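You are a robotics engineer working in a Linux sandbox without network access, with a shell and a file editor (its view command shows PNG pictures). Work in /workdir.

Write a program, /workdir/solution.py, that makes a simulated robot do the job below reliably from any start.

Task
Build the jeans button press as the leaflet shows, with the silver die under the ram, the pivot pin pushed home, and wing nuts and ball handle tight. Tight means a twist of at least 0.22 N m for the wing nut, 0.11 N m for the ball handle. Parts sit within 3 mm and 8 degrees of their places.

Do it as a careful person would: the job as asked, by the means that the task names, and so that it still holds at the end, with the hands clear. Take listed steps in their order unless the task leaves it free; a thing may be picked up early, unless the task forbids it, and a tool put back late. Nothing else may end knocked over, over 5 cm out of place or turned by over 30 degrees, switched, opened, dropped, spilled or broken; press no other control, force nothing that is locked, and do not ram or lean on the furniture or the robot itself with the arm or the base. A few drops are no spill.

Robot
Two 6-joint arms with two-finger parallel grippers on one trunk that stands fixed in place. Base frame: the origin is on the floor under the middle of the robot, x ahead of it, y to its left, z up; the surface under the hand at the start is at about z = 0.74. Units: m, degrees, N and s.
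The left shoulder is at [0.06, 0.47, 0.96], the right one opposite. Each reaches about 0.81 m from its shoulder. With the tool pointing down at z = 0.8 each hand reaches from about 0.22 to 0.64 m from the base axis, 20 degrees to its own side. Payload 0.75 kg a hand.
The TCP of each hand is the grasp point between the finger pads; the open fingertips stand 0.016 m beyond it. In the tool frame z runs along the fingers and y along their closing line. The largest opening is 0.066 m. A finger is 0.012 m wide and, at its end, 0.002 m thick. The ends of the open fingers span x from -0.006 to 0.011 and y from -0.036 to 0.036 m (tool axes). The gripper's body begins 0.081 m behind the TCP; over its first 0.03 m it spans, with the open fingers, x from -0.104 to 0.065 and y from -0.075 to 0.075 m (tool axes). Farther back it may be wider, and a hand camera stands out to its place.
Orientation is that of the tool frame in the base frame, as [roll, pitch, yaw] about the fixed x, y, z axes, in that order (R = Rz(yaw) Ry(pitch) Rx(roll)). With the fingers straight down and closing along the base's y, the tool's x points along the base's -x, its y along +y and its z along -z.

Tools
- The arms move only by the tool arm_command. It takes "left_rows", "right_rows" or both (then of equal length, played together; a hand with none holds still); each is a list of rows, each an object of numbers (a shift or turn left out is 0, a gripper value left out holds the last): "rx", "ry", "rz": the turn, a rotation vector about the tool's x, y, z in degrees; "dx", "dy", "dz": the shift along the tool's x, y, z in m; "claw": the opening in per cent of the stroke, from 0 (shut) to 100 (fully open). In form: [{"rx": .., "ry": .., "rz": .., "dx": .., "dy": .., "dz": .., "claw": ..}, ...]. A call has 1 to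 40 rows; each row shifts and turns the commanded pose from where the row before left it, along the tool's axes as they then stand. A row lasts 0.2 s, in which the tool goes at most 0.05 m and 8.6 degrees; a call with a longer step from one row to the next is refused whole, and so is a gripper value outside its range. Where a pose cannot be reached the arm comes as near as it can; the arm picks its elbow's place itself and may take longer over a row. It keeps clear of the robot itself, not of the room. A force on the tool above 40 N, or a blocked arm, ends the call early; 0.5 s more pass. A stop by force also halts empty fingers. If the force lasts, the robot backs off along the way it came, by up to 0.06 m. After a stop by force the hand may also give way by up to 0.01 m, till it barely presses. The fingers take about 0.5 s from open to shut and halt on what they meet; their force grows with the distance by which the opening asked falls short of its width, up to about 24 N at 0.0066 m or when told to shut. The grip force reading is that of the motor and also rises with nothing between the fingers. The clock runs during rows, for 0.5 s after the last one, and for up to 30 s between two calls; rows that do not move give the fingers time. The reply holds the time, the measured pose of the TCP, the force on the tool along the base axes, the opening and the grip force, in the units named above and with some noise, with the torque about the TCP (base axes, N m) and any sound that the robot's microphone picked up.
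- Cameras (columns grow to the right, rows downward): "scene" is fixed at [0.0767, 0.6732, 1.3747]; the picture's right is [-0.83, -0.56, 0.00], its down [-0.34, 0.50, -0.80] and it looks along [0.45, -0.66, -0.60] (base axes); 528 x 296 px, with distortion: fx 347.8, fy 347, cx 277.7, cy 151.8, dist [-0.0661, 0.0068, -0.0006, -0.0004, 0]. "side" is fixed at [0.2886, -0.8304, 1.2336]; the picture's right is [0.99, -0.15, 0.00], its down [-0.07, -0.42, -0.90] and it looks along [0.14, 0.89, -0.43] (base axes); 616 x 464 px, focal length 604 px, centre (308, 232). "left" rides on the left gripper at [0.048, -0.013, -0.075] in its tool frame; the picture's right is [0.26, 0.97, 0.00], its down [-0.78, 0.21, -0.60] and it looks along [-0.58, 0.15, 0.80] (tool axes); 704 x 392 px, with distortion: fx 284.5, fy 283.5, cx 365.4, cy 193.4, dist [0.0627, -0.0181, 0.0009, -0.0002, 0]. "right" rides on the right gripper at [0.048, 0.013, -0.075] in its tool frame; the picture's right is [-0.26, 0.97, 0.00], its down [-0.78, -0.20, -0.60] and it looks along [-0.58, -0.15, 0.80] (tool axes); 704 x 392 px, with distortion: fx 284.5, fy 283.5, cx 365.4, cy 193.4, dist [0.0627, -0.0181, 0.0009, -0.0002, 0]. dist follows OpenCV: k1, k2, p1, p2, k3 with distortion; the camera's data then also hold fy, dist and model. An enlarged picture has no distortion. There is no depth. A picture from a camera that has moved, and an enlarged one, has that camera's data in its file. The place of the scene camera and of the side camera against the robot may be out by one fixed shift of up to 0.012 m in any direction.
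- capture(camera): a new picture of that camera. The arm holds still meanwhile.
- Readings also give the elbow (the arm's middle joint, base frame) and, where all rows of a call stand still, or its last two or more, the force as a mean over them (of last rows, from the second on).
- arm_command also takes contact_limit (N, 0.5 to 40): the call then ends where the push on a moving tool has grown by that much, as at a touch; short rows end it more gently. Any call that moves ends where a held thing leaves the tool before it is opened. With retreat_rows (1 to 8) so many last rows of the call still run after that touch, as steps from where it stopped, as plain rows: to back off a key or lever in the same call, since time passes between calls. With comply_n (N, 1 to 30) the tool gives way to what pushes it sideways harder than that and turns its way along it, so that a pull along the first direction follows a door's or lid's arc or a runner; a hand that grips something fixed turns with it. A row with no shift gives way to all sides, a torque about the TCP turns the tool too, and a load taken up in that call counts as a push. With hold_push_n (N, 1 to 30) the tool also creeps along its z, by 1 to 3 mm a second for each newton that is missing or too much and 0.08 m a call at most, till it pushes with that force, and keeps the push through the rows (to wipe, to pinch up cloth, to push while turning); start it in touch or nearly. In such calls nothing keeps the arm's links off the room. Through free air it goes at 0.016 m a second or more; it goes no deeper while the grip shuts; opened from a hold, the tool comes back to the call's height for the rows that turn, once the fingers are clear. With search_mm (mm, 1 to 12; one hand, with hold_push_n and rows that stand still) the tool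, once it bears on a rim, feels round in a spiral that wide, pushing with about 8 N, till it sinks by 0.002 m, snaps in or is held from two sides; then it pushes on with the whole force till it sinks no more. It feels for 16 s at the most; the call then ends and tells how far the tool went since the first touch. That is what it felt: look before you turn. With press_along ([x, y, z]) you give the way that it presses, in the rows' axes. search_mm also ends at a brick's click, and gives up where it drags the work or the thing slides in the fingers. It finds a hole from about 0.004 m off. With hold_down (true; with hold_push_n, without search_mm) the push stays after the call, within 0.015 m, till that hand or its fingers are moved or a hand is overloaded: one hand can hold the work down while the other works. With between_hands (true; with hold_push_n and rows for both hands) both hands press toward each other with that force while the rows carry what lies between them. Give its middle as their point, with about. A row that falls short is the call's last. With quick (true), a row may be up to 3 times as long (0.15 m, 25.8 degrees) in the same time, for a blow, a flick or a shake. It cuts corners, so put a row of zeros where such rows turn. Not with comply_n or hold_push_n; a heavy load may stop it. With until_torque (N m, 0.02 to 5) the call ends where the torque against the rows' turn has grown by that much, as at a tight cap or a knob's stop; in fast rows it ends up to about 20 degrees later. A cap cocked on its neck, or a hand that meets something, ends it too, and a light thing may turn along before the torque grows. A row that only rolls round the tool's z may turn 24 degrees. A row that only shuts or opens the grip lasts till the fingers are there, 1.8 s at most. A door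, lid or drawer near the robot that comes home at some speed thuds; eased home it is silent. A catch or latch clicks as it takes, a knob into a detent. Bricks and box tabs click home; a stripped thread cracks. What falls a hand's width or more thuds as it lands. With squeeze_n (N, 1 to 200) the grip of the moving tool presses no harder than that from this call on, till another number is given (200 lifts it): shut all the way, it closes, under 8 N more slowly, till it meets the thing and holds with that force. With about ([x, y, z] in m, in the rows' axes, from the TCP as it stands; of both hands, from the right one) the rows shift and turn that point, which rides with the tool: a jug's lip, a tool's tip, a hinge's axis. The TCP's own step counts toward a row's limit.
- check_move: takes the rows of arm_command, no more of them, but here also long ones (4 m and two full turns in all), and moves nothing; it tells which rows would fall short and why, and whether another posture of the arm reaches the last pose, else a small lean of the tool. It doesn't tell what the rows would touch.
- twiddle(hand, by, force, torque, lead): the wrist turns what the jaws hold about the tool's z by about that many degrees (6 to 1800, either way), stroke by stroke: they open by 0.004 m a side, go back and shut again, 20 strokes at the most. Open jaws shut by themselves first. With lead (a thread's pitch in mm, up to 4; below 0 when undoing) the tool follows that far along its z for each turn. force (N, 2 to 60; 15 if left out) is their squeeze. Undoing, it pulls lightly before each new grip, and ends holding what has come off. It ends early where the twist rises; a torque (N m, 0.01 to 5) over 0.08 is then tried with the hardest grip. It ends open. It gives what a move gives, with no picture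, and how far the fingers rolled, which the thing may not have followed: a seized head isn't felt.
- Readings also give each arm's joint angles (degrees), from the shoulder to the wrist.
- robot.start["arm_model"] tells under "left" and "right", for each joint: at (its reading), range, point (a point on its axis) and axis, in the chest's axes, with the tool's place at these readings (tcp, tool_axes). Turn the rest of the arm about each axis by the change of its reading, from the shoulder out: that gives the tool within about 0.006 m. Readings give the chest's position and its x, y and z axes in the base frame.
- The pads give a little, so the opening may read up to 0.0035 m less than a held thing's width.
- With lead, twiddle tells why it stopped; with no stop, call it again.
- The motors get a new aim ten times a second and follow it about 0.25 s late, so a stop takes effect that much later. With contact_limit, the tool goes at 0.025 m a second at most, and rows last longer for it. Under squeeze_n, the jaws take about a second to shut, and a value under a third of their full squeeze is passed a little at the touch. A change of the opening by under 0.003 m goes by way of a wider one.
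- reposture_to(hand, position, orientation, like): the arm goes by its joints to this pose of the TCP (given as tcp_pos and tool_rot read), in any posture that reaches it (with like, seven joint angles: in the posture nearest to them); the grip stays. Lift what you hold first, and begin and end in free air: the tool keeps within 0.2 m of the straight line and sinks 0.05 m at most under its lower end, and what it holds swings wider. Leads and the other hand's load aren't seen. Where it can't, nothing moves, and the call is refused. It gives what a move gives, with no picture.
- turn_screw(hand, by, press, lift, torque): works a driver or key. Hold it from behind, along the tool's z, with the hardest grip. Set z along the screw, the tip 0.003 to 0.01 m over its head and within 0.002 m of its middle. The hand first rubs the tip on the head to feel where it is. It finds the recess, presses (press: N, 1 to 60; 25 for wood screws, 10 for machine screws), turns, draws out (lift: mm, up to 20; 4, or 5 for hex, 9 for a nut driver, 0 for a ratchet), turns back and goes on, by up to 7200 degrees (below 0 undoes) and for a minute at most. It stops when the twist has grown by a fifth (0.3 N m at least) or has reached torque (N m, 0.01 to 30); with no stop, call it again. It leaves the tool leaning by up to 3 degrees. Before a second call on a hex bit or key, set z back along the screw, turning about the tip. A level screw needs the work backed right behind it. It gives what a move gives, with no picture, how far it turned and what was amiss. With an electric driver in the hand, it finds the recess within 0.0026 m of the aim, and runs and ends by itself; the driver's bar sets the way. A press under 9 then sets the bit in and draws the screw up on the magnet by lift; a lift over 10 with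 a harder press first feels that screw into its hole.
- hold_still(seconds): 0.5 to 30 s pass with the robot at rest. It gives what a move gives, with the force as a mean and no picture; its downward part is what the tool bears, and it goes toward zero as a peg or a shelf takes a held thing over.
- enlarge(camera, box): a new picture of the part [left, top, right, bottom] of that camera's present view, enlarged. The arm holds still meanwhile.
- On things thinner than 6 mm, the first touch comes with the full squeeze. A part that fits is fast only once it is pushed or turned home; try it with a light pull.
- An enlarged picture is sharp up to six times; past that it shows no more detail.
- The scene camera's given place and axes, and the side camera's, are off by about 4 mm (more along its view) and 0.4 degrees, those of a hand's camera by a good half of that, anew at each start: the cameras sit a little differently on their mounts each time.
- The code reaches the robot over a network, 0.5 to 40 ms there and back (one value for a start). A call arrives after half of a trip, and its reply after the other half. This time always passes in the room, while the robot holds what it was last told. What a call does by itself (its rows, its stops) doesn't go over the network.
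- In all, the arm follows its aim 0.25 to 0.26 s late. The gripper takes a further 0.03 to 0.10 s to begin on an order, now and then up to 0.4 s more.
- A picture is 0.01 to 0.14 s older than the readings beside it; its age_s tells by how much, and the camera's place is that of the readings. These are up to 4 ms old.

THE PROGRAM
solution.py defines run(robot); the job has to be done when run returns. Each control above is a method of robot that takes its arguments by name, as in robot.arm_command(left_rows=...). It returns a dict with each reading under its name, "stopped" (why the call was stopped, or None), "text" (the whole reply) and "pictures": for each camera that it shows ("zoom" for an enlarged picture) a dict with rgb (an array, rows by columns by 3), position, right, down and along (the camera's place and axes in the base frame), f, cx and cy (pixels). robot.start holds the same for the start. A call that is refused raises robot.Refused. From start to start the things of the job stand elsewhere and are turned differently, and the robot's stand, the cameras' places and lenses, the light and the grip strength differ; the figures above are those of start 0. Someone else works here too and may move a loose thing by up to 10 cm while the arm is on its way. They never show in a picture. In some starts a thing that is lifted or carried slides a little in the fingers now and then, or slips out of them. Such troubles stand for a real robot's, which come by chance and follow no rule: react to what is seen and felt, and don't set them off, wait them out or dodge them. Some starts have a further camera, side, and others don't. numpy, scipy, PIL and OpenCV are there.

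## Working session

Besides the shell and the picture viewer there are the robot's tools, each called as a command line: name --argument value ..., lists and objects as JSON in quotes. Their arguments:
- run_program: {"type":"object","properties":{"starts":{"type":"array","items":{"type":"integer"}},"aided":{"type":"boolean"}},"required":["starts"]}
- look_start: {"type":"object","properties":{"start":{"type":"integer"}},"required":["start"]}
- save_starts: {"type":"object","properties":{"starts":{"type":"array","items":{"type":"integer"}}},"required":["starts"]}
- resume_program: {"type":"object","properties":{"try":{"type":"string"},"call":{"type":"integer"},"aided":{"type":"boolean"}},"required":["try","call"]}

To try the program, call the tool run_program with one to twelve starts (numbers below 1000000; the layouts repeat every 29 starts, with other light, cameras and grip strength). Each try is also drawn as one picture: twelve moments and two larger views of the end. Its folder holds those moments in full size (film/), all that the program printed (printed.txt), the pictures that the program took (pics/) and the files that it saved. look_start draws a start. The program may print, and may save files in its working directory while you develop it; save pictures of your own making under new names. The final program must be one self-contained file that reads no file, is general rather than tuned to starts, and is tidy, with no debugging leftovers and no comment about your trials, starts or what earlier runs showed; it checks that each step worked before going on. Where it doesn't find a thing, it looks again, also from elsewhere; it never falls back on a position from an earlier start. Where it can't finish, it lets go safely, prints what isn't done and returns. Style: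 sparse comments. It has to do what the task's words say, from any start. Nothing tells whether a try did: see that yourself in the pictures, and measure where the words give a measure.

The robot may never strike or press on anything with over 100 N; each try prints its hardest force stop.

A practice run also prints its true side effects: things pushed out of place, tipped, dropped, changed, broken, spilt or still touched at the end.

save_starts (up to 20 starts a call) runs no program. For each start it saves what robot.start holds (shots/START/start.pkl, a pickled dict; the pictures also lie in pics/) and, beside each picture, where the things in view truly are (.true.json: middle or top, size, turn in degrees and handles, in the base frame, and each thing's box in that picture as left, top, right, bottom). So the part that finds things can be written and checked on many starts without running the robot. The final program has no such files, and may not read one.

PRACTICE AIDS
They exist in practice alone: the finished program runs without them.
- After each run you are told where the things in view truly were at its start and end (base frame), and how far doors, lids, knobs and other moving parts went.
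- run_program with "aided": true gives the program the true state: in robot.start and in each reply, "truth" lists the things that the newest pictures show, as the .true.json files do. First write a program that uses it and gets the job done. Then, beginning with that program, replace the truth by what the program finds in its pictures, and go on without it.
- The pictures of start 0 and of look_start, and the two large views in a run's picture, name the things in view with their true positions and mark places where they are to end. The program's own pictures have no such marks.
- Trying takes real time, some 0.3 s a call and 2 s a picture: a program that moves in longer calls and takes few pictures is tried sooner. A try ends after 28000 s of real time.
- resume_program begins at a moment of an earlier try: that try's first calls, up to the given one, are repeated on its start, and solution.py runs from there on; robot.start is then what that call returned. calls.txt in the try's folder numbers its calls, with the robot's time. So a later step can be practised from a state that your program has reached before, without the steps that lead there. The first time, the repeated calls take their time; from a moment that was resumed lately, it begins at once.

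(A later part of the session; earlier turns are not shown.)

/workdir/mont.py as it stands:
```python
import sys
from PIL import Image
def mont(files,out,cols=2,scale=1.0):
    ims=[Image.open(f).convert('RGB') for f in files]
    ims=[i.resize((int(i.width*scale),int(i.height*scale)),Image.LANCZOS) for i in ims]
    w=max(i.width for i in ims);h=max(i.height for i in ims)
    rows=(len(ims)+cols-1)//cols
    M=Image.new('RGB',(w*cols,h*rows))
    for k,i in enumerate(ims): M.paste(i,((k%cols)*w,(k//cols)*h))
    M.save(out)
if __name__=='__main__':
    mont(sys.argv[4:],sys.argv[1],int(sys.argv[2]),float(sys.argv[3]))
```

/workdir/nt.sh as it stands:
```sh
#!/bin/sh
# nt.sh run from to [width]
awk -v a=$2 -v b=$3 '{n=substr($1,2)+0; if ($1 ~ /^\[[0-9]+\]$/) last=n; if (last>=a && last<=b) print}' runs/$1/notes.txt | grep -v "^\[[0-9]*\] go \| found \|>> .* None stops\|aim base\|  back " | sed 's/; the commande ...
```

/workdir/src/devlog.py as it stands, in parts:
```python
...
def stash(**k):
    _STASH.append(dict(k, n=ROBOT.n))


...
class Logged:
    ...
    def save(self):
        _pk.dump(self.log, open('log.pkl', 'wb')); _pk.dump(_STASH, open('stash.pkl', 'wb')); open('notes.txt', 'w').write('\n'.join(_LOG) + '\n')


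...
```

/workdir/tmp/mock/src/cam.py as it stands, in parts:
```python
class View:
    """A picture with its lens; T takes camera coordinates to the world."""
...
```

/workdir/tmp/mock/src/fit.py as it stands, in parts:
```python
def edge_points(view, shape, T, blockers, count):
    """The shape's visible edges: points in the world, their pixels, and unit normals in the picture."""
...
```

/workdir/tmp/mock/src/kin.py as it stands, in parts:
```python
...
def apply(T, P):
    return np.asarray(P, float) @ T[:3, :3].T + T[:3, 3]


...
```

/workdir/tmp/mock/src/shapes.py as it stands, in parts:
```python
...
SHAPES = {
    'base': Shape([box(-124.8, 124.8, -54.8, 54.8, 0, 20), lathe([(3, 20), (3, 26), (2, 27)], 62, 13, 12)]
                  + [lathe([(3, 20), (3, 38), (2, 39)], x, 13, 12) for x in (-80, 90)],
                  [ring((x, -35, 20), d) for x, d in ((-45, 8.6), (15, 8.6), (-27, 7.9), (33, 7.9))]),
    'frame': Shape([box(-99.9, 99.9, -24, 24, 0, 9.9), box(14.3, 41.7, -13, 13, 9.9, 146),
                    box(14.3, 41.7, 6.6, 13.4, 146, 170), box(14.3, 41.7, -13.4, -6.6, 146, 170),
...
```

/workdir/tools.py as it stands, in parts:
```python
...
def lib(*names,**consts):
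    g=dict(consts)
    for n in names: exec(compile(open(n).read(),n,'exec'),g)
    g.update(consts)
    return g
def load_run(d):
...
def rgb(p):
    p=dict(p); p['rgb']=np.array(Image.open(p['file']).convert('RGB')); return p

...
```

```bash
cd /workdir; grep -n "wing nut\|'washer'\|'ball'\|'frame'\|'base'\|'pin'\|'lever'" -A2 src/shapes.py | cut -c1-260 | head -50; grep -n "def screw" -A75 src_036/job_old.py | cut -c1-190 | head -110
```

```text
109:    'base': Shape([box(-124.8, 124.8, -54.8, 54.8, 0, 20), lathe([(3, 20), (3, 26), (2, 27)], 62, 13, 12)]
110-                  + [lathe([(3, 20), (3, 38), (2, 39)], x, 13, 12) for x in (-80, 90)],
111-                  [ring((x, -35, 20), d) for x, d in ((-45, 8.6), (15, 8.6), (-27, 7.9), (33, 7.9))]),
112:    'frame': Shape([box(-99.9, 99.9, -24, 24, 0, 9.9), box(14.3, 41.7, -13, 13, 9.9, 146),
113-                    box(14.3, 41.7, 6.6, 13.4, 146, 170), box(14.3, 41.7, -13.4, -6.6, 146, 170),
114-                    slab([(0.5, 9.9), (14.3, 9.9), (14.3, 38.5)], -6, 6),
--
118:    'washer': Shape([lathe([(9, 0), (9, 2)])], [ring((0, 0, 2), 7.4), ring((0, 0, 0), 7.4, -UP)]),
119:    'wing nut': Shape([lathe([(7, 0), (7, 8.9)]), slab(WING, -1.3, 1.3), slab([(-x, z) for x, z in WING], -1.3, 1.3)],
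120-                      [ring((0, 0, 8.9), 6.8), ring((0, 0, 0), 6.8, -UP)]),
121-    'silver die': die(11, 0),
--
126:    'lever': Shape([slab([(-82, 0), (-82, 7.7), (-62, 7.7), (-62, 0)], -5.8, 5.8),
127-                    slab([(-62, 0), (-62, 7.7), (18, 19.8), (82, 19.8), (82, 0)], -5.8, 5.8),
128-                    lathe([(3, 7.7), (3, 15), (2, 16)], -72, 0, 12)], [ring((68.2, 5.8 * s, 10), 6.5, (0, s, 0)) for s in (-1, 1)]),
129:    'pin': Shape([lathe([(1.7, 0), (2.9, 2), (2.9, 31)], sides=12), lathe([(9.2, 31), (9.2, 49), (8.2, 50)], sides=6)]),
130:    'ball': Shape([lathe([(9, 0), (9, 9)]), lathe([(9, 9), (14.7, 14.5), (16, 21.5), (13, 30.2), (6, 35)])], [ring((0, 0, 0), 7, -UP)]),
131-    'board': Shape([box(-210, 210, -340, 340, -6, 0)]),
132-    'holders': Shape([box(-164, -156, 30, 110, 0, 8), box(-105, 55, 250, 290, 0, 14), box(93, 127, 183, 217, 0, 30)],
394:    def screw(self, part, seat):
395-        """Runs a part down its stud stroke by stroke, and tightens it."""
396-        choices = orbits([self.space(arm, part) for arm in self.arms], part.kind, seat.P)
397-        orbit, firm, idle = None, False, {arm: [0.08] for arm in self.arms}
398-        for count in range(80):
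399-            before, (orbit, start) = orbit, best_stroke(choices, orbit, self.wings(part, seat), firm)
400-            arm = orbit.hold.arm
401-            if orbit is not before:
402-                if before:
403-                    self.leave(before.hold.arm)
404-                note('orbit', arm.side, orbit.hold.pitch / DEG, orbit.hold.flip, (orbit.high - orbit.low) / DEG, orbit.price)
405-                self.enter(part, seat, orbit, start)
406-                spin, start = start, max(orbit.stroke(self.wings(part, seat), firm)[0], orbit.low)
407-            last = self.axis(part, seat)
408-            arm.drive(orbit.way(last, spin, start), pace=0.03)
409-            self.watch(arm, part, seat)
410-            S = self.axis(part, seat)
411-            arm.settle(orbit.pose(S, start), 0.0013, tries=4)
412-            arm.jaws(0, 200 if firm or part.kind == 'ball' else 8)
413-            width = arm.width
414-            if not orbit.hold.width - 0.004 < width < 0.036:
415-                raise Setback('missed the ' + part.kind)
416-            friction = np.median(idle[arm][-7:])
417-            goal = friction + 1.7 * TIGHT[part.kind]
418-            if firm:
419-                spin, twist = self.tighten(orbit, S, start, goal)
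420-            else:
421-                spin, twist = self.run_down(orbit, S, start, (last - S)[:3, 3] * (1, 1, 0))
422-            note('  stroke', count, 'firm' if firm else '', 'from', (orbit.high - start) / DEG, 'by', (start - spin) / DEG, 'width', width * 1e3, arm.width * 1e3, 'twist %.2f' % twist,
423-                 '(%.2f)' % arm.torque[2], 'friction %.2f' % friction, 'miss', arm.miss(orbit.pose(S, spin), (0.003, 0, 0.012))[0] * 1e3, 'skew', (last - S)[:3, 3] * 1e3)
424-            arm.jaws(SPREAD)
425-            part.T = expected = part.T @ pose(rot_z(spin - start))
426-            self.watch(arm, part, seat)
427-            tell(part.kind)
428-            if firm and twist >= goal:
429-                return self.leave(arm)
430-            behind = (rotvec(part.T[:3, :3] @ expected[:3, :3].T)[2] + 1.2) % math.pi - 1.2 if part.kind in SPINS else 0
431-            firm = twist > friction + 0.11 or behind > 40 * DEG
432-            if not firm:
433-                idle[arm].append(twist)
434-        raise Setback('the %s does not get tight' % part.kind)
435-
436-    def run_down(self, orbit, S, start, skew):
437-        """One quick stroke, at whose end the arm sees the axis shifted by skew; returns the spin and the twist at its end."""
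438-        arm = orbit.hold.arm
439-        try:
440-            arm.drive(orbit.way(S, start, orbit.low, skew), pace=0.02, free=False, until_torque=0.15)
441-        except Halted:
442-            arm.resync()
443-            M = inv(S) @ arm.tool @ orbit.hold.G
444-            return start + wrap(math.atan2(M[1, 0], M[0, 0]) - start + 1.5) - 1.5, 1.0
445-        return orbit.low, arm.twist
446-
447-    def tighten(self, orbit, S, spin, goal):
448-        """One slow stroke that ends at the twist asked for, or where the fingers begin to slip off."""
449-        arm, twists, width = orbit.hold.arm, [0.0], 0.0
450-        while spin > orbit.low and len(twists) < (30 if max(twists[-3:]) > 0.16 else 12):
451-            before, spin = orbit.joints(S, spin), spin - 3 * DEG
452-            q = orbit.joints(S, spin)
453-            low, high = arm.band(q)
454-            arm._order(q + np.where(q > before, high, low))
455-            twists.append(arm.twist)
456-            width = max(width, arm.width)
457-            if min(twists[-2:]) >= goal or arm.width < width - 0.0007:
458-                break
459-        note('  twists', ' '.join('%.2f' % t for t in twists[1:]))
460-        return spin, min(twists[-2:])
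461-
462-    def push_home(self, pin, seat):
463-        """Squeezes the pin's head toward the far cheek of the fork, which puts no load on the press."""
464-        frame = self.scene.frame
465-        short = np.clip((seat.P[:3, 3] - pin.T[:3, 3]) @ seat.way, 0, 0.012)
466-        arm, local, q = plan_pinch([self.space(arm, pin) for arm in self.arms], frame.T, short)
467-        self.use(arm)
468-        self.go(arm, q)
469-        arm.jaws(STROKE)
```

```bash
cd /workdir; grep -n "^WING" src/shapes.py; sed -n 112,117p src/shapes.py; grep -n "def orbits" -A42 src_036/plan.py | cut -c1-200; for s in 0 3 6; do grep "twists" -A1 runs/034_start$s/notes.txt | sed 's/  */ /g' | cut -c1-160 | grep -A1 "0\.[45]"; done
```

```text
107:WING = [(6, 0.5), (7, 0.5), (16.8, 7.7), (16.8, 17.1), (10.9, 17.1), (6, 9)]
    'frame': Shape([box(-99.9, 99.9, -24, 24, 0, 9.9), box(14.3, 41.7, -13, 13, 9.9, 146),
                    box(14.3, 41.7, 6.6, 13.4, 146, 170), box(14.3, 41.7, -13.4, -6.6, 146, 170),
                    slab([(0.5, 9.9), (14.3, 9.9), (14.3, 38.5)], -6, 6),
                    slab([(-17, 86), (14.3, 69), (14.3, 111), (-17, 106.7)], -9.5, 9.5), lathe([(16, 76.3), (16, 115)], -30.2)],
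                   [ring((x, 0, 9.9), d) for x, d in ((-85, 7), (85, 7), (57, 7), (-30, 8.4))] + [ring((-30.2, 0, 115), 22.8)]
                   + [ring((28, 13.4 * s, 158.2), 6.5, (0, s, 0)) for s in (-1, 1)]),
266:def orbits(spaces, kind, S):
267-    found = []
268-    spaces = [Space(space.scene, space.arm, space.points[space.points[:, 2] > S[2, 3] + 0.009]) for space in spaces]
269-    for space, pitch, flip in itertools.product(spaces, (12, 18, 24, 30, 37, 45, 55), (1, -1)):
270-        hold = Hold(space.arm, kind, GRIPS[kind][kind == 'wing nut'], pitch * DEG, flip)
271-        poses = np.array([S @ pose(rot_z(-k * ARC)) @ inv(hold.G) for k in range(60)])
272-        cost, (q, stretch, spare) = strain(space.arm, poses), space.arm.solve(poses)
273-        _, far, left = space.arm.solve(poses @ pose(None, (0, 0, -0.035)))
274-        cost[(stretch > 0.587) | (far > 0.594) | (np.minimum(spare, left) < 4 * DEG)] = np.inf
275-        cost += [c < 4 and 4 * max(1.4 - 200 * min(space.gap(T, SPREAD), space.forearm(j)), 0) ** 2 for c, T, j in zip(cost, poses, q)]
276-        for limit in (1.5, 4):
277-            linked = (np.abs(q - np.roll(q, -1, 0)).max(1) < 0.3) & (cost < limit) & np.roll(cost < limit, -1)
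278-            for first in np.flatnonzero(linked & ~np.roll(linked, 1)):
279-                k = (first + np.arange(min(np.argmin(np.roll(linked, -first)), 30) + 1)) % 60
280-                if len(k) > 5:
281-                    found.append(Orbit(hold, -first * ARC, q[k], cost[k].mean() + 0.3 * cost[k].max() + 0.03 * max(pitch - 24, 0)))
282-    return found
283-
284-
285-def best_stroke(choices, current, wings, firm):
286-    """The orbit and the start of the stroke that gains most."""
287-    def worth(orbit):
288-        return (orbit.stroke(wings, firm)[1] + 0.5 * (orbit.high - orbit.low) * (not firm)) / DEG - 8 * orbit.price + 45 * (orbit is current)
289-
290-    orbit = max(choices, key=worth, default=None)
291-    if orbit is None or worth(orbit) == -math.inf:
292-        raise Setback('no way to turn the part')
293-    return orbit, orbit.stroke(wings, firm)[0]
294-
295-
296-def plan_pinch(spaces, frame, short):
297-    """An arm and a pose, in the frame's axes, whose fingers span the pin's head and the far cheek beside the pin's tip."""
298-    options = []
299-    for space, pitch, flip in itertools.product(spaces, range(-90, 91, 10), (1, -1)):
300-        out = rot_y(pitch * DEG) @ UP
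301-        y = unit(5 * out + (0, 46, 0)) * flip
302-        z = -unit(out - y * (out @ y))
303-        R = np.column_stack([np.cross(y, z), y, z])
304-        local = pose(R, ((28, -9.5 - 250 * short, 158.2) + 3.5 * out - R @ (3.2, 0, 16.5)) / 1000)
305-        T = frame @ local
306-        q = space.arm.ik(shifted(T, -T[:3, 2] * 0.04), space.arm.solve(T)[0])
307-        if q is not None and min(space.gap(T, STROKE), space.forearm(q)) > 0.001:
308-            options.append((float(strain(space.arm, T)), space.arm, local, q))
[332] stroke 7 firm from 83.4 by 27 width 12.6 12.6 twist 0.03 (0.04) friction 0.08 miss [ 2.8 -0.4 -0.1] skew [ 0.5 -0. 0.2]
--
--
[493] stroke 26 firm from 0 by 69 width 31.8 32.1 twist 0.12 (0.13) friction 0.06 miss [-0.2 0.6 -0.2] skew [-0.1 0.5 -0.2]
--
[503] twists 0.40 0.40 0.50 0.51
[503] stroke 27 firm from 0 by 12 width 15.9 16.3 twist 0.50 (0.59) friction 0.06 miss [0.6 0.5 0.5] skew [-0.4 -0.2 0.1]
--
[1235] twists 0.51 0.47
[1235] stroke 14 firm from 0 by 6 width 30 29.8 twist 0.47 (0.51) friction 0.08 miss [-1.4 -0.8 0.3] skew [-0.8 -0.6 -0. ]
[415] twists 0.06 0.07 0.07 0.26 0.45 0.44 0.45 0.48
[415] stroke 17 firm from 90.8 by 24 width 12.7 15.1 twist 0.45 (0.55) friction 0.07 miss [ 0.4 0.5 -0.2] skew [-2.5 -0.4 -0.3]
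[432] twists 0.11 0.13 0.17 0.16 0.20 0.16 0.15 0.18 0.33 0.46 0.50
[432] stroke 24 firm from 60.8 by 33 width 12.5 13.3 twist 0.46 (0.61) friction 0.07 miss [ 1.4 1.6 -1.1] skew [ 0. 0.6 -0.2]
```

```bash
cd /workdir; ./nt.sh 038_start10 76 202 200; ./nt.sh 038_start15 77 195 200 | head -40
```

```text
[76] seek 1 50 missing [] doubtful [] 0
[76] checkpoint survey
[76] ===== frame clock 127
[76] plan frame right ((22, 0, 134), (0, 1, 0)) -60 -1 13.5 False
[80] fit frame [ 0.5 -0.4 0.1] [-0. 0.2 0.1] 0.796 173 1
[87] width 26.8 of 26 off [0.8 0.9 0.3]
[89] gauge frame [0.6 0.2 0.2] [0.8 0.8 0.2] 0.692 3
[91] gauge frame [ 0.1 -0. -0. ] [ 0.1 0.2 -0. ] 0.632 3
[99] press 2.1/39.0 1.6/31.5 1.4/27.4 1.3/23.4 1.0/19.9 1.0/13.1 0.7/6.3 0.9/5.7 0.7/-0.5 turn [-2. -0.6 -1.1]
[101] let go [ 0. -0.7 -0.7] 50
[103] fit frame [ 0. 1.4 -0.4] [0.3 0.7 1. ] 0.47 179 7
[103] SETBACK the frame has not stayed as it was put down 
[112] frame (0, 0) [array([55., 69.]), array([30., 43.])]
[112] seek 0 4 missing [] doubtful [] 0
[112] plan frame right ((28, 0, 134), (1, 0, 0)) -40 -1 5.75 False
[116] fit frame [-0.2 0.2 1. ] [-0.1 0. -0.1] 0.686 158 1
[123] width 27.6 of 27.4 off [-0.8 -0.5 0.9]
[125] gauge frame [0.3 0.3 0.2] [-0.3 0. -0.2] 0.69 3
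[128] gauge frame [-0. 0. 0.1] [-0.1 0.1 0.1] 0.703 3
[138] press 2.4/40.9 0.9/35.5 0.4/31.4 0.7/25.5 0.4/20.8 0.4/17.6 0.5/12.7 1.5/5.4 0.8/2.1 0.9/0.2 1.2/-1.7 turn [-0.9 0.2 -1.9]
[140] let go [-0.8 0.7 -1. ] 51.4
[142] fit frame [ 0.1 4.9 -1.2] [-0.4 -0.7 1.9] 0.367 155 7
[142] SETBACK the frame has not stayed as it was put down 
[152] frame (0, 0) [array([54., 65.]), array([26., 38.])]
[152] seek 0 4 missing [] doubtful [] 0
[152] plan frame right ((28, 0, 134), (1, 0, 0)) 50 1 1.84 True
[155] fit frame [ 0.1 -0.7 1.8] [0.1 0.3 0.3] 0.691 147 1
[163] width 27.6 of 27.4 off [-0.1 -0.3 -0.4]
[165] gauge frame [ 0.2 0. -0.2] [-0.1 -0.6 -0.2] 0.667 3
[168] gauge frame [-0.2 0.1 0.1] [-0.1 0.1 -0. ] 0.701 3
[170] aim [-0.7 -0.1 0.3] [0. 0. 0.1] 0.941 104 1
[189] probe 1.9/17.2T 1.7/16.3 0.2/15.4 1.2/12.6 1.3/11.8 0.7/10.5 1.0/9.5 1.0/6.4T 0.9/6.3T 1.5/6.9T 0.5/5.3 2.0/2.5T 0.8/2.2T 1.3/2.9T 1.5/3.1T 1.0/-1.7 1.0/-1.8 1.0/-1.9 1.0/-1.9W 1.1/-3.2 met [ 1.
[198] press 1.3/15.8 0.5/12.7 1.1/7.4 1.3/4.3 0.9/3.3 1.1/3.1 1.1/2.6 1.3/2.5 1.4/2.4 1.5/2.4 turn [0.9 0.4 1.1]
[200] let go [-0.6 -0.2 -0.9] 47.4
[202] fit frame [0.3 0.4 0.2] [ 0.4 -0.1 -0.2] 0.739 144 1
[202] TRUE frame [-1. 0. 85.] yaw 0 tilt 0 | base [479. 30. 765.] -90
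[202] checkpoint 0in
[202] checkpoint 0
[202] ===== washer clock 382
[202] plan washer left ((0, 0, 1), (0, 1, 0)) 10 -1 1.36 True
[77] seek 1 50 missing [] doubtful [] 0
[77] checkpoint survey
[77] stage? wing nut 10.5 10.5
[77] ===== frame clock 133
[77] plan frame right ((28, 0, 134), (1, 0, 0)) -40 -1 8.37 False
[81] fit frame [0.2 0.1 0.7] [ 0.1 -0.1 0. ] 0.75 165 1
[87] width 27.7 of 27.4 off [0.5 0.2 0.8]
[89] gauge frame [ 0.5 0.2 -0.1] [ 0.1 -0.2 -0.2] 0.671 3
[94] gauge frame [-0.1 0.1 0.1] [ 0. 0. -0.] 0.687 3
[103] press 5.2/36.3 3.0/32.3 1.2/27.2 1.6/23.6 1.2/19.6 1.0/14.9 0.7/10.3 1.2/4.0 1.0/1.2 0.8/-0.6 turn [-0. 1. 3.3]
[105] let go [-0. -0.9 -1.4] 51.4
[107] fit frame [ 0.7 -5.6 -0.7] [ 0.9 1.4 -2.5] 0.304 153 7
[107] SETBACK the frame has not stayed as it was put down 
[119] frame (0, 0) [array([53., 66.]), array([22., 35.])]
[119] seek 0 4 missing [] doubtful [] 0
[119] plan frame right ((22, 0, 134), (0, 1, 0)) 70 -1 4.91 True
[124] fit frame [ 0.2 0.1 -0.2] [ 0.3 0.5 -0.1] 0.738 130 1
[130] width 26.6 of 26 off [0.3 0.2 0.7]
[132] gauge frame [ 0.2 -0.1 -0.7] [ 0.9 -0.4 0.2] 0.766 3
[136] gauge frame [-0.2 -0.1 0.2] [-0.2 -0.4 0.1] 0.751 3
[137] aim [0. 0. 0.] [0. 0. 0.] 0 0 1
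[185] probe 2.3/22.2T 2.0/19.9 0.8/19.8T 0.9/20.1T 1.9/18.6 2.1/18.3T 0.5/16.9T 0.4/17.2 0.6/17.2 0.9/17.2 1.3/17.2T 1.1/17.4T 0.8/16.3T 0.7/20.8 1.1/21.8 1.2/21.8 1.3/21.8 1.9/22.0T 1.3/20.9 0.9/20.1
[191] press 0.4/15.9 0.5/10.7 0.7/4.3 0.8/1.9 1.7/1.4 2.0/1.3 1.7/1.3 turn [-0.3 -0.5 -1.6]
[193] let go [-0.2 -0.7 -2. ] 46
[195] fit frame [-0.2 0.2 0.5] [-0.2 0.2 0.5] 0.776 134 1
[195] TRUE frame [-1. 0. 85.] yaw 1 tilt 0 | base [479. 130. 765.] -90
[195] checkpoint 0in
[195] checkpoint 0
[195] ===== washer clock 380
[195] plan washer left ((0, 0, 1), (0, 1, 0)) 0 1 0.989 True
```

```bash
cd /workdir; cat pk.py; cat ov2.py | head -40
```

```text
"""pk.py cols scale run:n,n ... : the pictures of these calls -> tmp/m.png"""
from tools import *
from mont import mont
files=[]
for spec in sys.argv[3:]:
    run,ns=spec.split(':'); log,out=load_run('runs/'+run)
    for n in map(int,ns.split(',')): files.append(min(out,key=lambda o:abs(o['n']-n))['pic']['file'])
mont(files,'tmp/m.png',int(sys.argv[1]),float(sys.argv[2]))
"""ov2.py run:n,n kind x y z size_mm : crops round a point of the fitted part, with its edges"""
from tools import *
import cv2
g=lib('src/kin.py','src/cam.py','src/shapes.py','src/fit.py'); globals().update(g)
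kind=sys.argv[1]; p=np.array(list(map(float,sys.argv[2:5])))/1e3; size=float(sys.argv[5])/1e3; tiles=[]
for spec in sys.argv[6:]:
    run,ns=spec.split(':'); d='runs/'+run
    log,out=load_run(d); S=pickle.load(open(d+'/stash.pkl','rb'))
    for n in map(int,ns.split(',')):
        o=[o for o in out if o['n']==n][0]; v=View(rgb(o['pic']))
        s,v.T=[(s,T) for s in S for T,m in s.get('views',[]) if m==n and s['kind']==kind][-1]
        P=apply(s['T'],p); c=v.project(P); k=350/(size*v.f[0]/np.linalg.norm(P-v.T[:3,3]))
        M=np.array([[k,0,175-k*c[0]],[0,k,175-k*c[1]]]); im=cv2.warpAffine(v.rgb,M,(350,350),flags=cv2.INTER_CUBIC)
        _,px,_=edge_points(v,SHAPES[kind],s['T'],[],4000)
        for q in px@M[:,:2].T+M[:,2]: cv2.circle(im,(int(q[0]*16),int(q[1]*16)),14,(255,0,0),-1,cv2.LINE_AA,4)
        if 'W' in s:
            for q in edge_points(v,SHAPES[s.get('wk','washer')],s['W'],[],600)[1]@M[:,:2].T+M[:,2]: cv2.circle(im,(int(q[0]*16),int(q[1]*16)),14,(0,90,255),-1,cv2.LINE_AA,4)
            print(n,np.round(unit(P-v.T[:3,3]),2),np.round(s['W'][:3,2],3))
        cv2.putText(im,f'{run} {n}',(5,14),0,.5,(255,255,0),1); tiles.append(im)
while len(tiles)%4 and len(tiles)>4: tiles.append(tiles[0]*0)
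Image.fromarray(np.vstack([np.hstack(tiles[i:i+4]) for i in range(0,len(tiles),4)])).save('tmp/ov.png')
```

```bash
cd /workdir; cat > ov3.py <<'E'
"""ov3.py cols scale run:n,n : pictures with the fitted (red) and prior (blue) edges"""
from tools import *
import cv2
g=lib('src/kin.py','src/cam.py','src/shapes.py','src/fit.py'); globals().update(g)
cols=int(sys.argv[1]); k=float(sys.argv[2]); tiles=[]
for spec in sys.argv[3:]:
    run,ns=spec.split(':'); d='runs/'+run
    log,out=load_run(d); S=pickle.load(open(d+'/stash.pkl','rb'))
    for n in map(int,ns.split(',')):
        o=min(out,key=lambda o:abs(o['n']-n)); n=o['n']; v=View(rgb(o['pic']))
        im=cv2.resize(v.rgb,None,fx=k,fy=k,interpolation=cv2.INTER_AREA if k<1 else cv2.INTER_CUBIC)
        for s,T in [(s,T) for s in S for T,m in s.get('views',[]) if m==n]:
            v.T=T
            for key,col in (('T0',(0,90,255)),('T',(255,0,0)))[0 if os.environ.get('B') else 1:]:
                for q in (edge_points(v,SHAPES[s['kind']],s[key],[],250)[1]+.5)*k-.5: cv2.circle(im,(int(q[0]*16),int(q[1]*16)),12,col,-1,cv2.LINE_AA,4)
        cv2.putText(im,f'{run[-7:]} {n}',(5,14),0,.5,(255,255,0),1); tiles.append(im)
while len(tiles)%cols: tiles.append(tiles[0]*0)
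Image.fromarray(np.vstack([np.hstack(tiles[i:i+cols]) for i in range(0,len(tiles),cols)])).save('tmp/ov.png')
E
B=1 python ov3.py 2 0.85 038_start10:103,142 038_start15:107 038_start6:113 038_start1:96,98
```

```text
(no output)
```

View /workdir/tmp/ov.png

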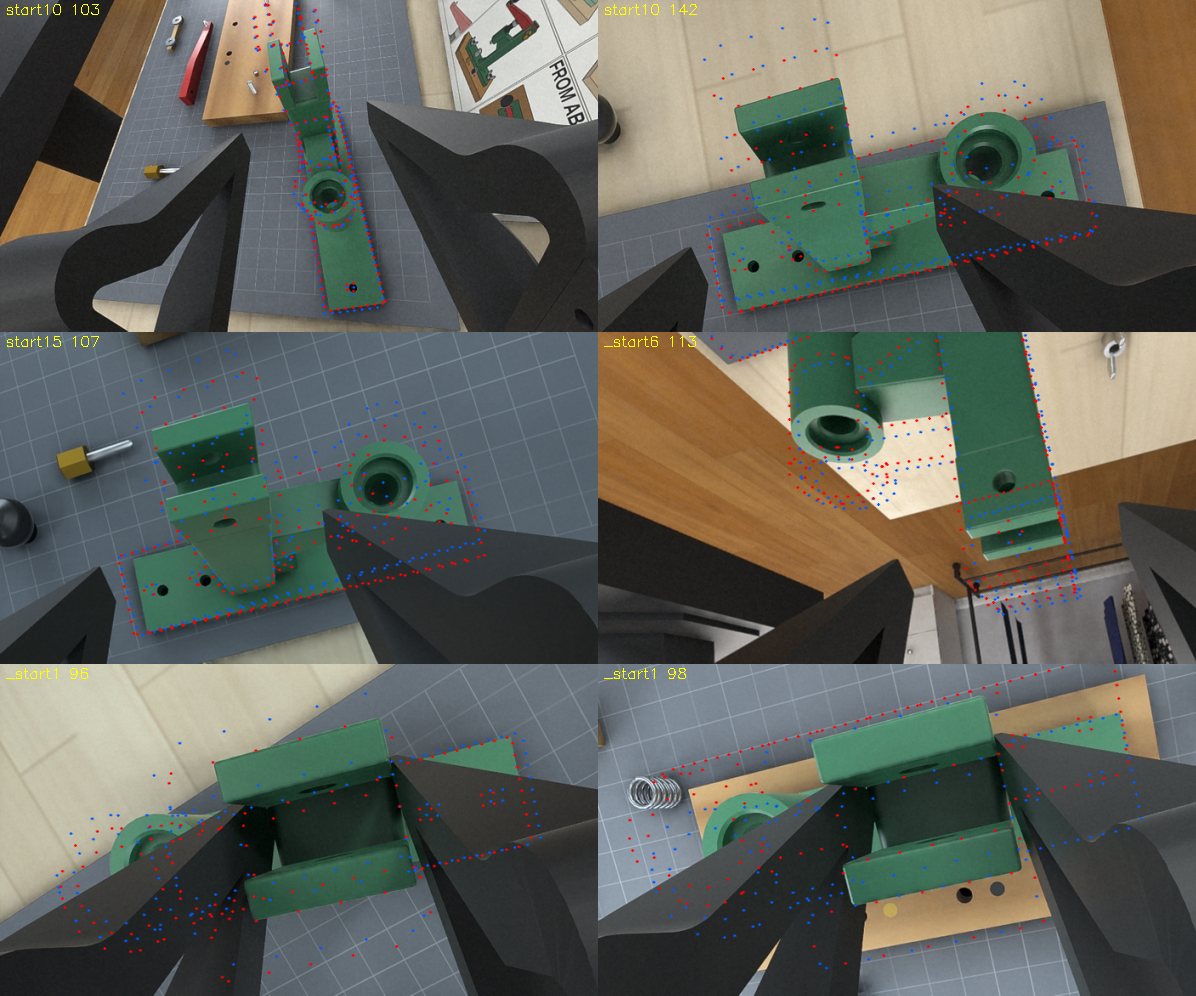

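```bash
cd /workdir; cat > g4.py <<'E'
from tools import *
np.set_printoptions(precision=1,suppress=True,legacy='1.25')
g=lib('src/kin.py','src/cam.py','src/shapes.py','src/fit.py'); globals().update(g)
d='runs/'+sys.argv[1]; name=sys.argv[2]; kind=sys.argv[3]
log=pickle.load(open(d+'/log.pkl','rb')); S=pickle.load(open(d+'/stash.pkl','rb'))
for s in S:
    if s.get('kind')==kind and int(sys.argv[4])<=s['n']<=int(sys.argv[5]):
        n=s['views'][0][1]; t=[t for t in log[n][3].get('truth',[]) if t['name']==name]
        f=lambda T:(apply(T,SHAPES[kind].middle)*1e3,round(np.degrees(np.arccos(min(T[2,2],1))),1),round(np.degrees(np.arctan2(T[1,0],T[0,0])),1))
        print(n,'prior',*f(s['T0']),'fit',*f(s['T']),'true',*[(np.array(u['centre'])*1e3,u.get('tilt'),u['yaw']) for u in t])
E
python g4.py 038_start1 "press frame" frame 80 272; python g4.py 038_start6 "press frame" frame 120 272
```

```text
89 prior [ 489.2 -348.3  830.9] 0.2 162.1 fit [ 489.  -348.   831.3] 0.3 162.2 true (array([ 491., -358.,  831.]), 0, 162.0)
96 prior [ 501.8 -342.8  864.3] 0.9 162.1 fit [ 503.8 -340.8  862.4] 2.3 163.1 true (array([ 504., -353.,  842.]), 0, 163.0)
98 prior [536.7 -62.7 882.9] 1.4 -89.2 fit [549.3 -62.3 886.3] 9.0 -89.6 true (array([542., -74., 863.]), 1, -90.0)
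162 prior [550.8 -63.4 893.6] 1.3 -90.6 fit [545.7 -65.4 890.8] 3.5 -89.5 true (array([547., -74., 870.]), 3, -89.0)
225 prior [558.5 -61.8 884.1] 2.3 -91.2 fit [542.1 -60.3 890.5] 17.6 -90.8 true (array([554., -70., 870.]), 6, -92.0)
260 prior [ 453.7 -336.2  889.2] 10.0 -178.1 fit [ 453.5 -351.8  882.3] 2.3 -179.5 true (array([ 456., -353.,  864.]), 7, -179.0)
271 prior [ 450.  -350.   851.5] 0.0 180.0 fit [ 448.5 -358.5  851.1] 2.6 179.9 true (array([ 424., -452.,  762.]), 96, 165.0)
126 prior [ 448.  -250.   830.4] 0.2 -1.4 fit [ 447.9 -251.2  831.7] 0.3 -1.2 true (array([ 449., -260.,  831.]), 0, -1.0)
135 prior [ 468.  -248.8  856.6] 0.5 -1.5 fit [ 468.1 -247.5  856.8] 0.1 -1.5 true (array([ 469., -257.,  856.]), 0, -1.0)
138 prior [540.4  35.8 890.2] 0.6 -90.3 fit [540.6  35.6 889.7] 0.7 -90.2 true (array([543.,  26., 889.]), 1, -90.0)
179 prior [539.3  42.2 889.2] 0.7 -89.6 fit [539.3  42.5 889.2] 0.4 -89.5 true (array([541.,  33., 889.]), 1, -90.0)
```

```bash
cd /workdir; grep "probe" runs/038_start6/notes.txt | cut -c300-; grep "probe" runs/038_start15/notes.txt | head -1 | cut -c200-;  for s in 0 1 2 3 4 6 10 12; do echo $s $(grep -m3 "plan frame" runs/034_start$s/notes.txt | sed 's/.*frame//' | tr '\n' ';') $(awk '/===.*washer/{exit} /probe/{n=split($0,a," "); printf "probe%d ", n-9} /press /{printf "press->%s ", $(NF-4)}' runs/034_start$s/notes.txt); done
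python - <<'E'
import pickle,numpy as np
np.set_printoptions(precision=1,suppress=True,linewidth=200)
log=pickle.load(open('/workdir/runs/038_start6/log.pkl','rb'))
for n,name,kw,r in log[196:246]:
    if 'right_tcp_pos' in r:
        q=np.delete(r['right_joint angles'],2)
        print(n,name[:4],np.array(r['right_tcp_pos'])*1e3,q,'lead',np.delete(kw['like'],2)-q if 'like' in kw else '',np.array(r['right_force']))
E
```

```text
/2.4T 3.8/2.4T 0.9/3.2T 1.2/3.1W 1.3/2.2W 3.5/2.0 met [ 1.9  2.6 -0. ] turn [ 0.9 -0.1 -0.3]
3.8 2.8/2.1 3.0/1.9 1.9/2.2 2.1/2.1W 2.3/2.5W 2.7/2.7W 0.6/0.4W 1.3/-3.0 met [ 0.4  2.4 -0. ] turn [ 2.7 -1.2  0.3]
0.1T 0.4/18.7 0.6/16.4T 0.7/16.3 0.9/16.5T 2.0/20.4T 1.7/18.5T 1.7/14.9 2.0/14.4 1.7/14.1 1.5/13.7 1.7/13.4 1.6/13.0 1.6/12.6 1.3/12.9 1.4/12.3 1.2/11.5 1.3/11.2 1.2/8.1 1.5/6.6 1.3/6.3 1.8/4.4 1.6/4.2 1.5/4.1 1.4/4.0 1.3/3.9 1.0/3.5 0.9/-0.9 0.5/-3.1 met [-0.8 -0.6  0. ] turn [ 1.7 -2.2 -0. ]
0 right ((28, 0, 134), (1, 0, 0)) 20 1 1.7 True; press->turn probe37 press->turn
1 right ((28, 0, 134), (1, 0, 0)) 30 1 1.27 True; press->2.7/0.4 probe27 press->turn
2 right ((22, 0, 134), (0, 1, 0)) 40 1 3.01 True; probe35 press->turn
3 right ((22, 0, 134), (0, 1, 0)) 70 -1 5.5 True; probe48 probe46 press->turn
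4 right ((28, 0, 134), (1, 0, 0)) 0 1 1.67 True; press->1.0/-1.2 probe24 press->turn
6 right ((28, 0, 134), (1, 0, 0)) -40 1 7.14 False; right ((28, 0, 134), (1, 0, 0)) 50 1 2.71 True; press->turn probe27 press->turn
10 right ((22, 0, 134), (0, 1, 0)) -70 -1 13.3 False; right ((28, 0, 134), (1, 0, 0)) -60 -1 6.36 False; right ((28, 0, 134), (1, 0, 0)) 50 1 1.83 True; press->0.8/0.0 press->turn probe31 press->1.3/2.8
12 right ((28, 0, 134), (1, 0, 0)) -10 -1 8.02 False; right ((22, 0, 134), (0, 1, 0)) 70 -1 5.24 True; press->[ probe48 probe47 probe32 press->turn
196 repo [537.4   1.2 930.1] [  55.    53.7   41.1  -43.6   61.7 -109.3] lead [ 0.  -1.7 -0.7 -1.1 -0.2  0.5] [-5.6 -7.3 -6.6]
197 repo [538.6   1.6 934.8] [  55.    53.7   40.3  -43.6   62.  -109.8] lead [ 0.  -1.7 -0.4 -1.1 -0.5  0.7] [-4.9 -7.7 -6.5]
198 repo [538.1   2.2 934.2] [  55.    53.7   40.2  -43.3   62.1 -109.8] lead [ 0.  -1.7 -0.3 -0.7 -0.6  0.3] [-3.7 -5.1 -7.2]
199 repo [538.    2.7 934. ] [  55.    53.8   40.2  -43.2   62.  -110.1] lead [ 0.  -1.8 -0.4 -0.8 -0.5  0.4] [ 0.2 -0.5 -5.4]
200 repo [537.3   2.1 931.2] [  55.    53.8   40.5  -43.2   62.  -110.1] lead [ 0.  -1.8 -0.7 -0.8  0.   0.4] [ 1.2  2.3 -5.5]
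201 repo [537.5   1.1 931. ] [  55.    53.8   40.5  -43.3   62.1 -109.9] lead [ 0.  -1.8 -0.7 -1.2 -0.1  0.6] [-2.  -2.8 -6.8]
202 repo [538.6   1.4 934.5] [  55.    53.8   40.1  -43.6   62.3 -109.8] lead [ 0.  -1.8 -0.7 -0.9 -0.3  0.5] [ 1.   2.5 -6. ]
203 repo [538.7   1.4 934.2] [  55.    53.8   40.2  -43.7   62.2 -109.8] lead [ 0.  -1.8 -1.1 -0.3 -0.2  0. ] [-1.4 -1.6 -7.1]
204 repo [538.3   2.  933.5] [  55.    53.9   40.   -43.3   62.3 -109.8] lead [ 0.  -1.5 -0.9 -0.7 -0.3  0. ] [-4.5 -6.1 -6.6]
205 repo [538.3   2.  933.3] [  55.    54.    39.9  -43.3   62.3 -109.8] lead [ 0.  -1.4 -0.8 -0.7 -0.3  0. ] [-0.7 -2.  -5.5]
206 repo [538.4   2.5 933.1] [  55.    54.    39.9  -43.3   62.1 -109.6] lead [ 0.  -1.3 -0.8 -0.7 -0.1 -0.2] [ 0.   0.  -4.9]
207 repo [538.2   2.5 932.4] [  55.    54.    40.   -43.3   62.1 -109.6] lead [ 0.  -1.2 -0.9 -0.7 -0.1 -0.2] [-2.5 -3.2 -6. ]
208 repo [538.5   1.6 928.6] [  55.    54.7   39.3  -43.3   62.7 -110.3] lead [ 0.  -1.9 -0.2 -0.7 -0.7  0.5] [-1.2 -3.3 -5.5]
209 repo [538.3   2.4 926.9] [  55.    54.8   39.5  -43.3   62.4 -109.8] lead [ 0.  -1.6 -0.4 -0.7 -0.4  0. ] [ 0.8  1.3 -5.2]
210 repo [538.2   2.5 925.6] [  55.    54.8   39.7  -43.3   62.3 -109.7] lead [ 0.  -1.5 -0.6 -0.7 -0.3 -0.1] [ 1.3  0.7 -5. ]
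211 repo [537.5   3.  924.2] [  55.    54.8   39.8  -43.    62.1 -110.2] lead [ 0.  -1.4 -0.7 -1.  -0.1  0.4] [-1.4 -1.4 -6.6]
212 repo [537.6   3.  922.3] [  55.    54.8   40.   -43.1   61.9 -109.6] lead [ 0.  -1.3 -0.9 -0.9  0.1 -0.2] [ 0.9  1.9 -4.2]
213 repo [537.7   3.  922.1] [  55.    54.8   40.1  -43.2   61.8 -109.4] lead [ 0.  -1.3 -1.  -0.8  0.2 -0.4] [-3.7 -2.7 -6. ]
214 repo [537.8   2.5 922.5] [  55.    55.    39.6  -43.1   62.3 -109.7] lead [ 0.  -1.4 -0.5 -0.9 -0.3 -0.1] [-4.2 -5.1 -3.9]
215 repo [537.9   2.6 922.4] [  55.    55.    39.6  -43.1   62.3 -109.6] lead [ 0.  -1.3 -0.5 -0.9 -0.3 -0.2] [-3.  -3.8 -2.8]
216 repo [537.1   3.4 922.8] [  55.3   55.1   39.6  -43.7   62.4 -109.3] lead [ 0.3 -1.4 -0.5 -0.8  0.4 -0.5] [1.3 1.3 0.4]
217 repo [534.9   1.8 923.4] [  55.5   55.1   39.6  -44.2   63.4 -109.8] lead [ 0.2 -1.4 -0.5 -1.2  0.1  0. ] [ 1.  -0.4 -5.6]
218 repo [536.9   2.2 921. ] [  55.3   55.2   39.7  -43.9   62.6 -109.9] lead [-0.3 -1.4 -0.6 -0.4 -0.6  0.1] [-3.3 -3.2 -6.1]
219 repo [536.2   1.6 917.7] [  55.4   55.3   40.2  -44.3   62.5 -109.5] lead [ 0.4 -1.5 -1.1 -1.   0.5 -0.3] [ 0.3 -1.9 -6.9]
220 repo [534.5   1.8 917.1] [  55.6   55.4   40.1  -44.8   63.  -108.4] lead [ 0.2 -1.1 -1.  -0.5 -0.   0.9] [-5.  -7.2 -3.7]
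221 repo [534.3   2.8 917.2] [  55.8   55.7   39.8  -45.2   63.1 -107.7] lead [-0.  -1.  -0.7 -0.9 -0.1  1.8] [-6.7 -8.6 -3.2]
222 repo [534.3   3.4 916.7] [  55.9   56.1   39.2  -45.4   63.5 -107.6] lead [-0.1 -1.2 -0.1 -0.7 -0.5  2.4] [-5.7 -7.9 -2.1]
223 repo [534.7   4.  916.4] [  56.    56.2   39.3  -46.    63.2 -107. ] lead [-0.2 -0.9 -0.2 -0.1 -0.2  2.2] [0.8 3.3 5. ]
224 repo [534.8   4.3 916.2] [  56.    56.2   39.4  -46.2   63.1 -106.8] lead [-0.2 -0.7 -0.3  0.1 -0.1  2.1] [-0.9  0.6  3.4]
225 repo [535.1   5.4 915.2] [  56.1   56.3   39.7  -46.7   62.7 -106.3] lead [-0.3 -0.8 -0.2  0.6  0.3  2.1] [1.4 6.8 8.4]
226 repo [534.4   5.7 915. ] [  56.2   56.2   40.1  -47.1   62.5 -105.8] lead [-0.4 -0.7  0.1  1.   0.5  2.5] [ 4.4  8.9 10. ]
227 repo [533.9   5.7 914.9] [  56.3   56.1   40.4  -47.3   62.4 -105.4] lead [-0.5 -0.6  0.4  1.2  0.6  2.8] [2.4 4.3 8.8]
228 repo [533.1   5.8 914.9] [  56.3   56.    40.3  -47.2   62.6 -105.4] lead [-0.5 -0.5  0.8  1.1  0.4  2.6] [3.5 8.  9.5]
229 repo [532.9   5.8 914.9] [  56.3   56.    40.3  -47.2   62.6 -105.4] lead [-0.5 -0.5  0.8  1.5  0.6  2.1] [3.4 7.4 9.7]
230 repo [531.1   6.8 913.9] [  56.4   55.9   40.4  -46.1   62.6 -107.3] lead [-1.1 -0.4  0.7  1.1  0.6  0.9] [ 2.9  9.8 10.7]
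231 repo [530.9   6.3 914. ] [  56.3   55.7   40.7  -46.2   62.5 -107. ] lead [-1.  -0.   0.4  1.2  0.7  1.5] [ 0.5  3.7 10.7]
232 repo [530.8   6.  914.3] [  56.3   55.7   40.7  -46.2   62.6 -106.7] lead [-1.   0.   0.4  1.2  0.6  2.1] [ 2.3  8.2 11.3]
233 repo [530.1   5.8 914.3] [  56.3   55.7   40.6  -45.8   62.9 -106.4] lead [-1.   0.   0.8  0.8  0.3  3.2] [-1.6  1.   7.3]
234 repo [530.1   5.8 914.1] [  56.4   55.7   40.7  -46.2   62.8 -105.8] lead [-1.1 -0.1  0.7  1.2  0.4  2.6] [ 3.4 12.2 12.6]
235 repo [529.8   5.7 914.1] [  56.4   55.4   41.4  -46.4   62.4 -105.3] lead [-1.2  0.2  0.2  1.4  0.8  2. ] [ 2.3 12.7 13.2]
236 repo [529.2   5.5 914. ] [  56.4   55.3   41.3  -46.1   62.5 -104.6] lead [-1.3  0.1  0.3  1.1  0.7  3.3] [0.5 5.  8.3]
237 repo [529.2   5.5 914. ] [  56.4   55.3   41.3  -46.1   62.5 -104.3] lead [-1.3 -0.1  0.3  1.1  1.2  2.4] [2.  9.1 9.6]
238 repo [529.1   5.2 914. ] [  56.4   55.2   41.6  -46.1   62.4 -104.2] lead [-1.5 -0.1 -0.   1.1  1.3  2.5] [0.6 8.5 9.5]
239 repo [528.4   4.3 914.5] [  56.4   55.2   41.3  -45.6   62.9 -103.9] lead [-1.3 -0.2  0.3  0.6  0.8  2.8] [-1.6  0.9  4.7]
240 repo [528.4   4.3 914.9] [  56.4   55.2   41.2  -45.7   63.1 -104. ] lead [-0.  -4.  -0.4 -0.8 -0.4  0.5] [ 3.8  7.5 -6.4]
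241 arm_ [528.1   4.6 915.3] [  56.4   55.2   41.2  -45.6   63.1 -103.9] lead  [ 3.   3.2 -7.6]
242 arm_ [528.6   5.7 931.1] [  56.4   55.    38.5  -44.4   65.1 -106.4] lead  [-1.3 -2.3 -8.6]
243 arm_ [527.1   5.9 930.6] [  56.4   54.9   38.5  -43.9   65.3 -106.6] lead  [-2.3 -3.2 -4.9]
244 repo [527.    6.  928.4] [  56.4   55.    38.7  -43.8   65.1 -106.3] lead [ 0.  -4.  -0.8 -1.  -0.1  0.1] [ 4.4  6.7 -6.8]
245 arm_ [526.9   6.1 928. ] [  56.4   55.    38.8  -43.8   65.  -106.3] lead  [ 5.1  8.  -6.4]
```

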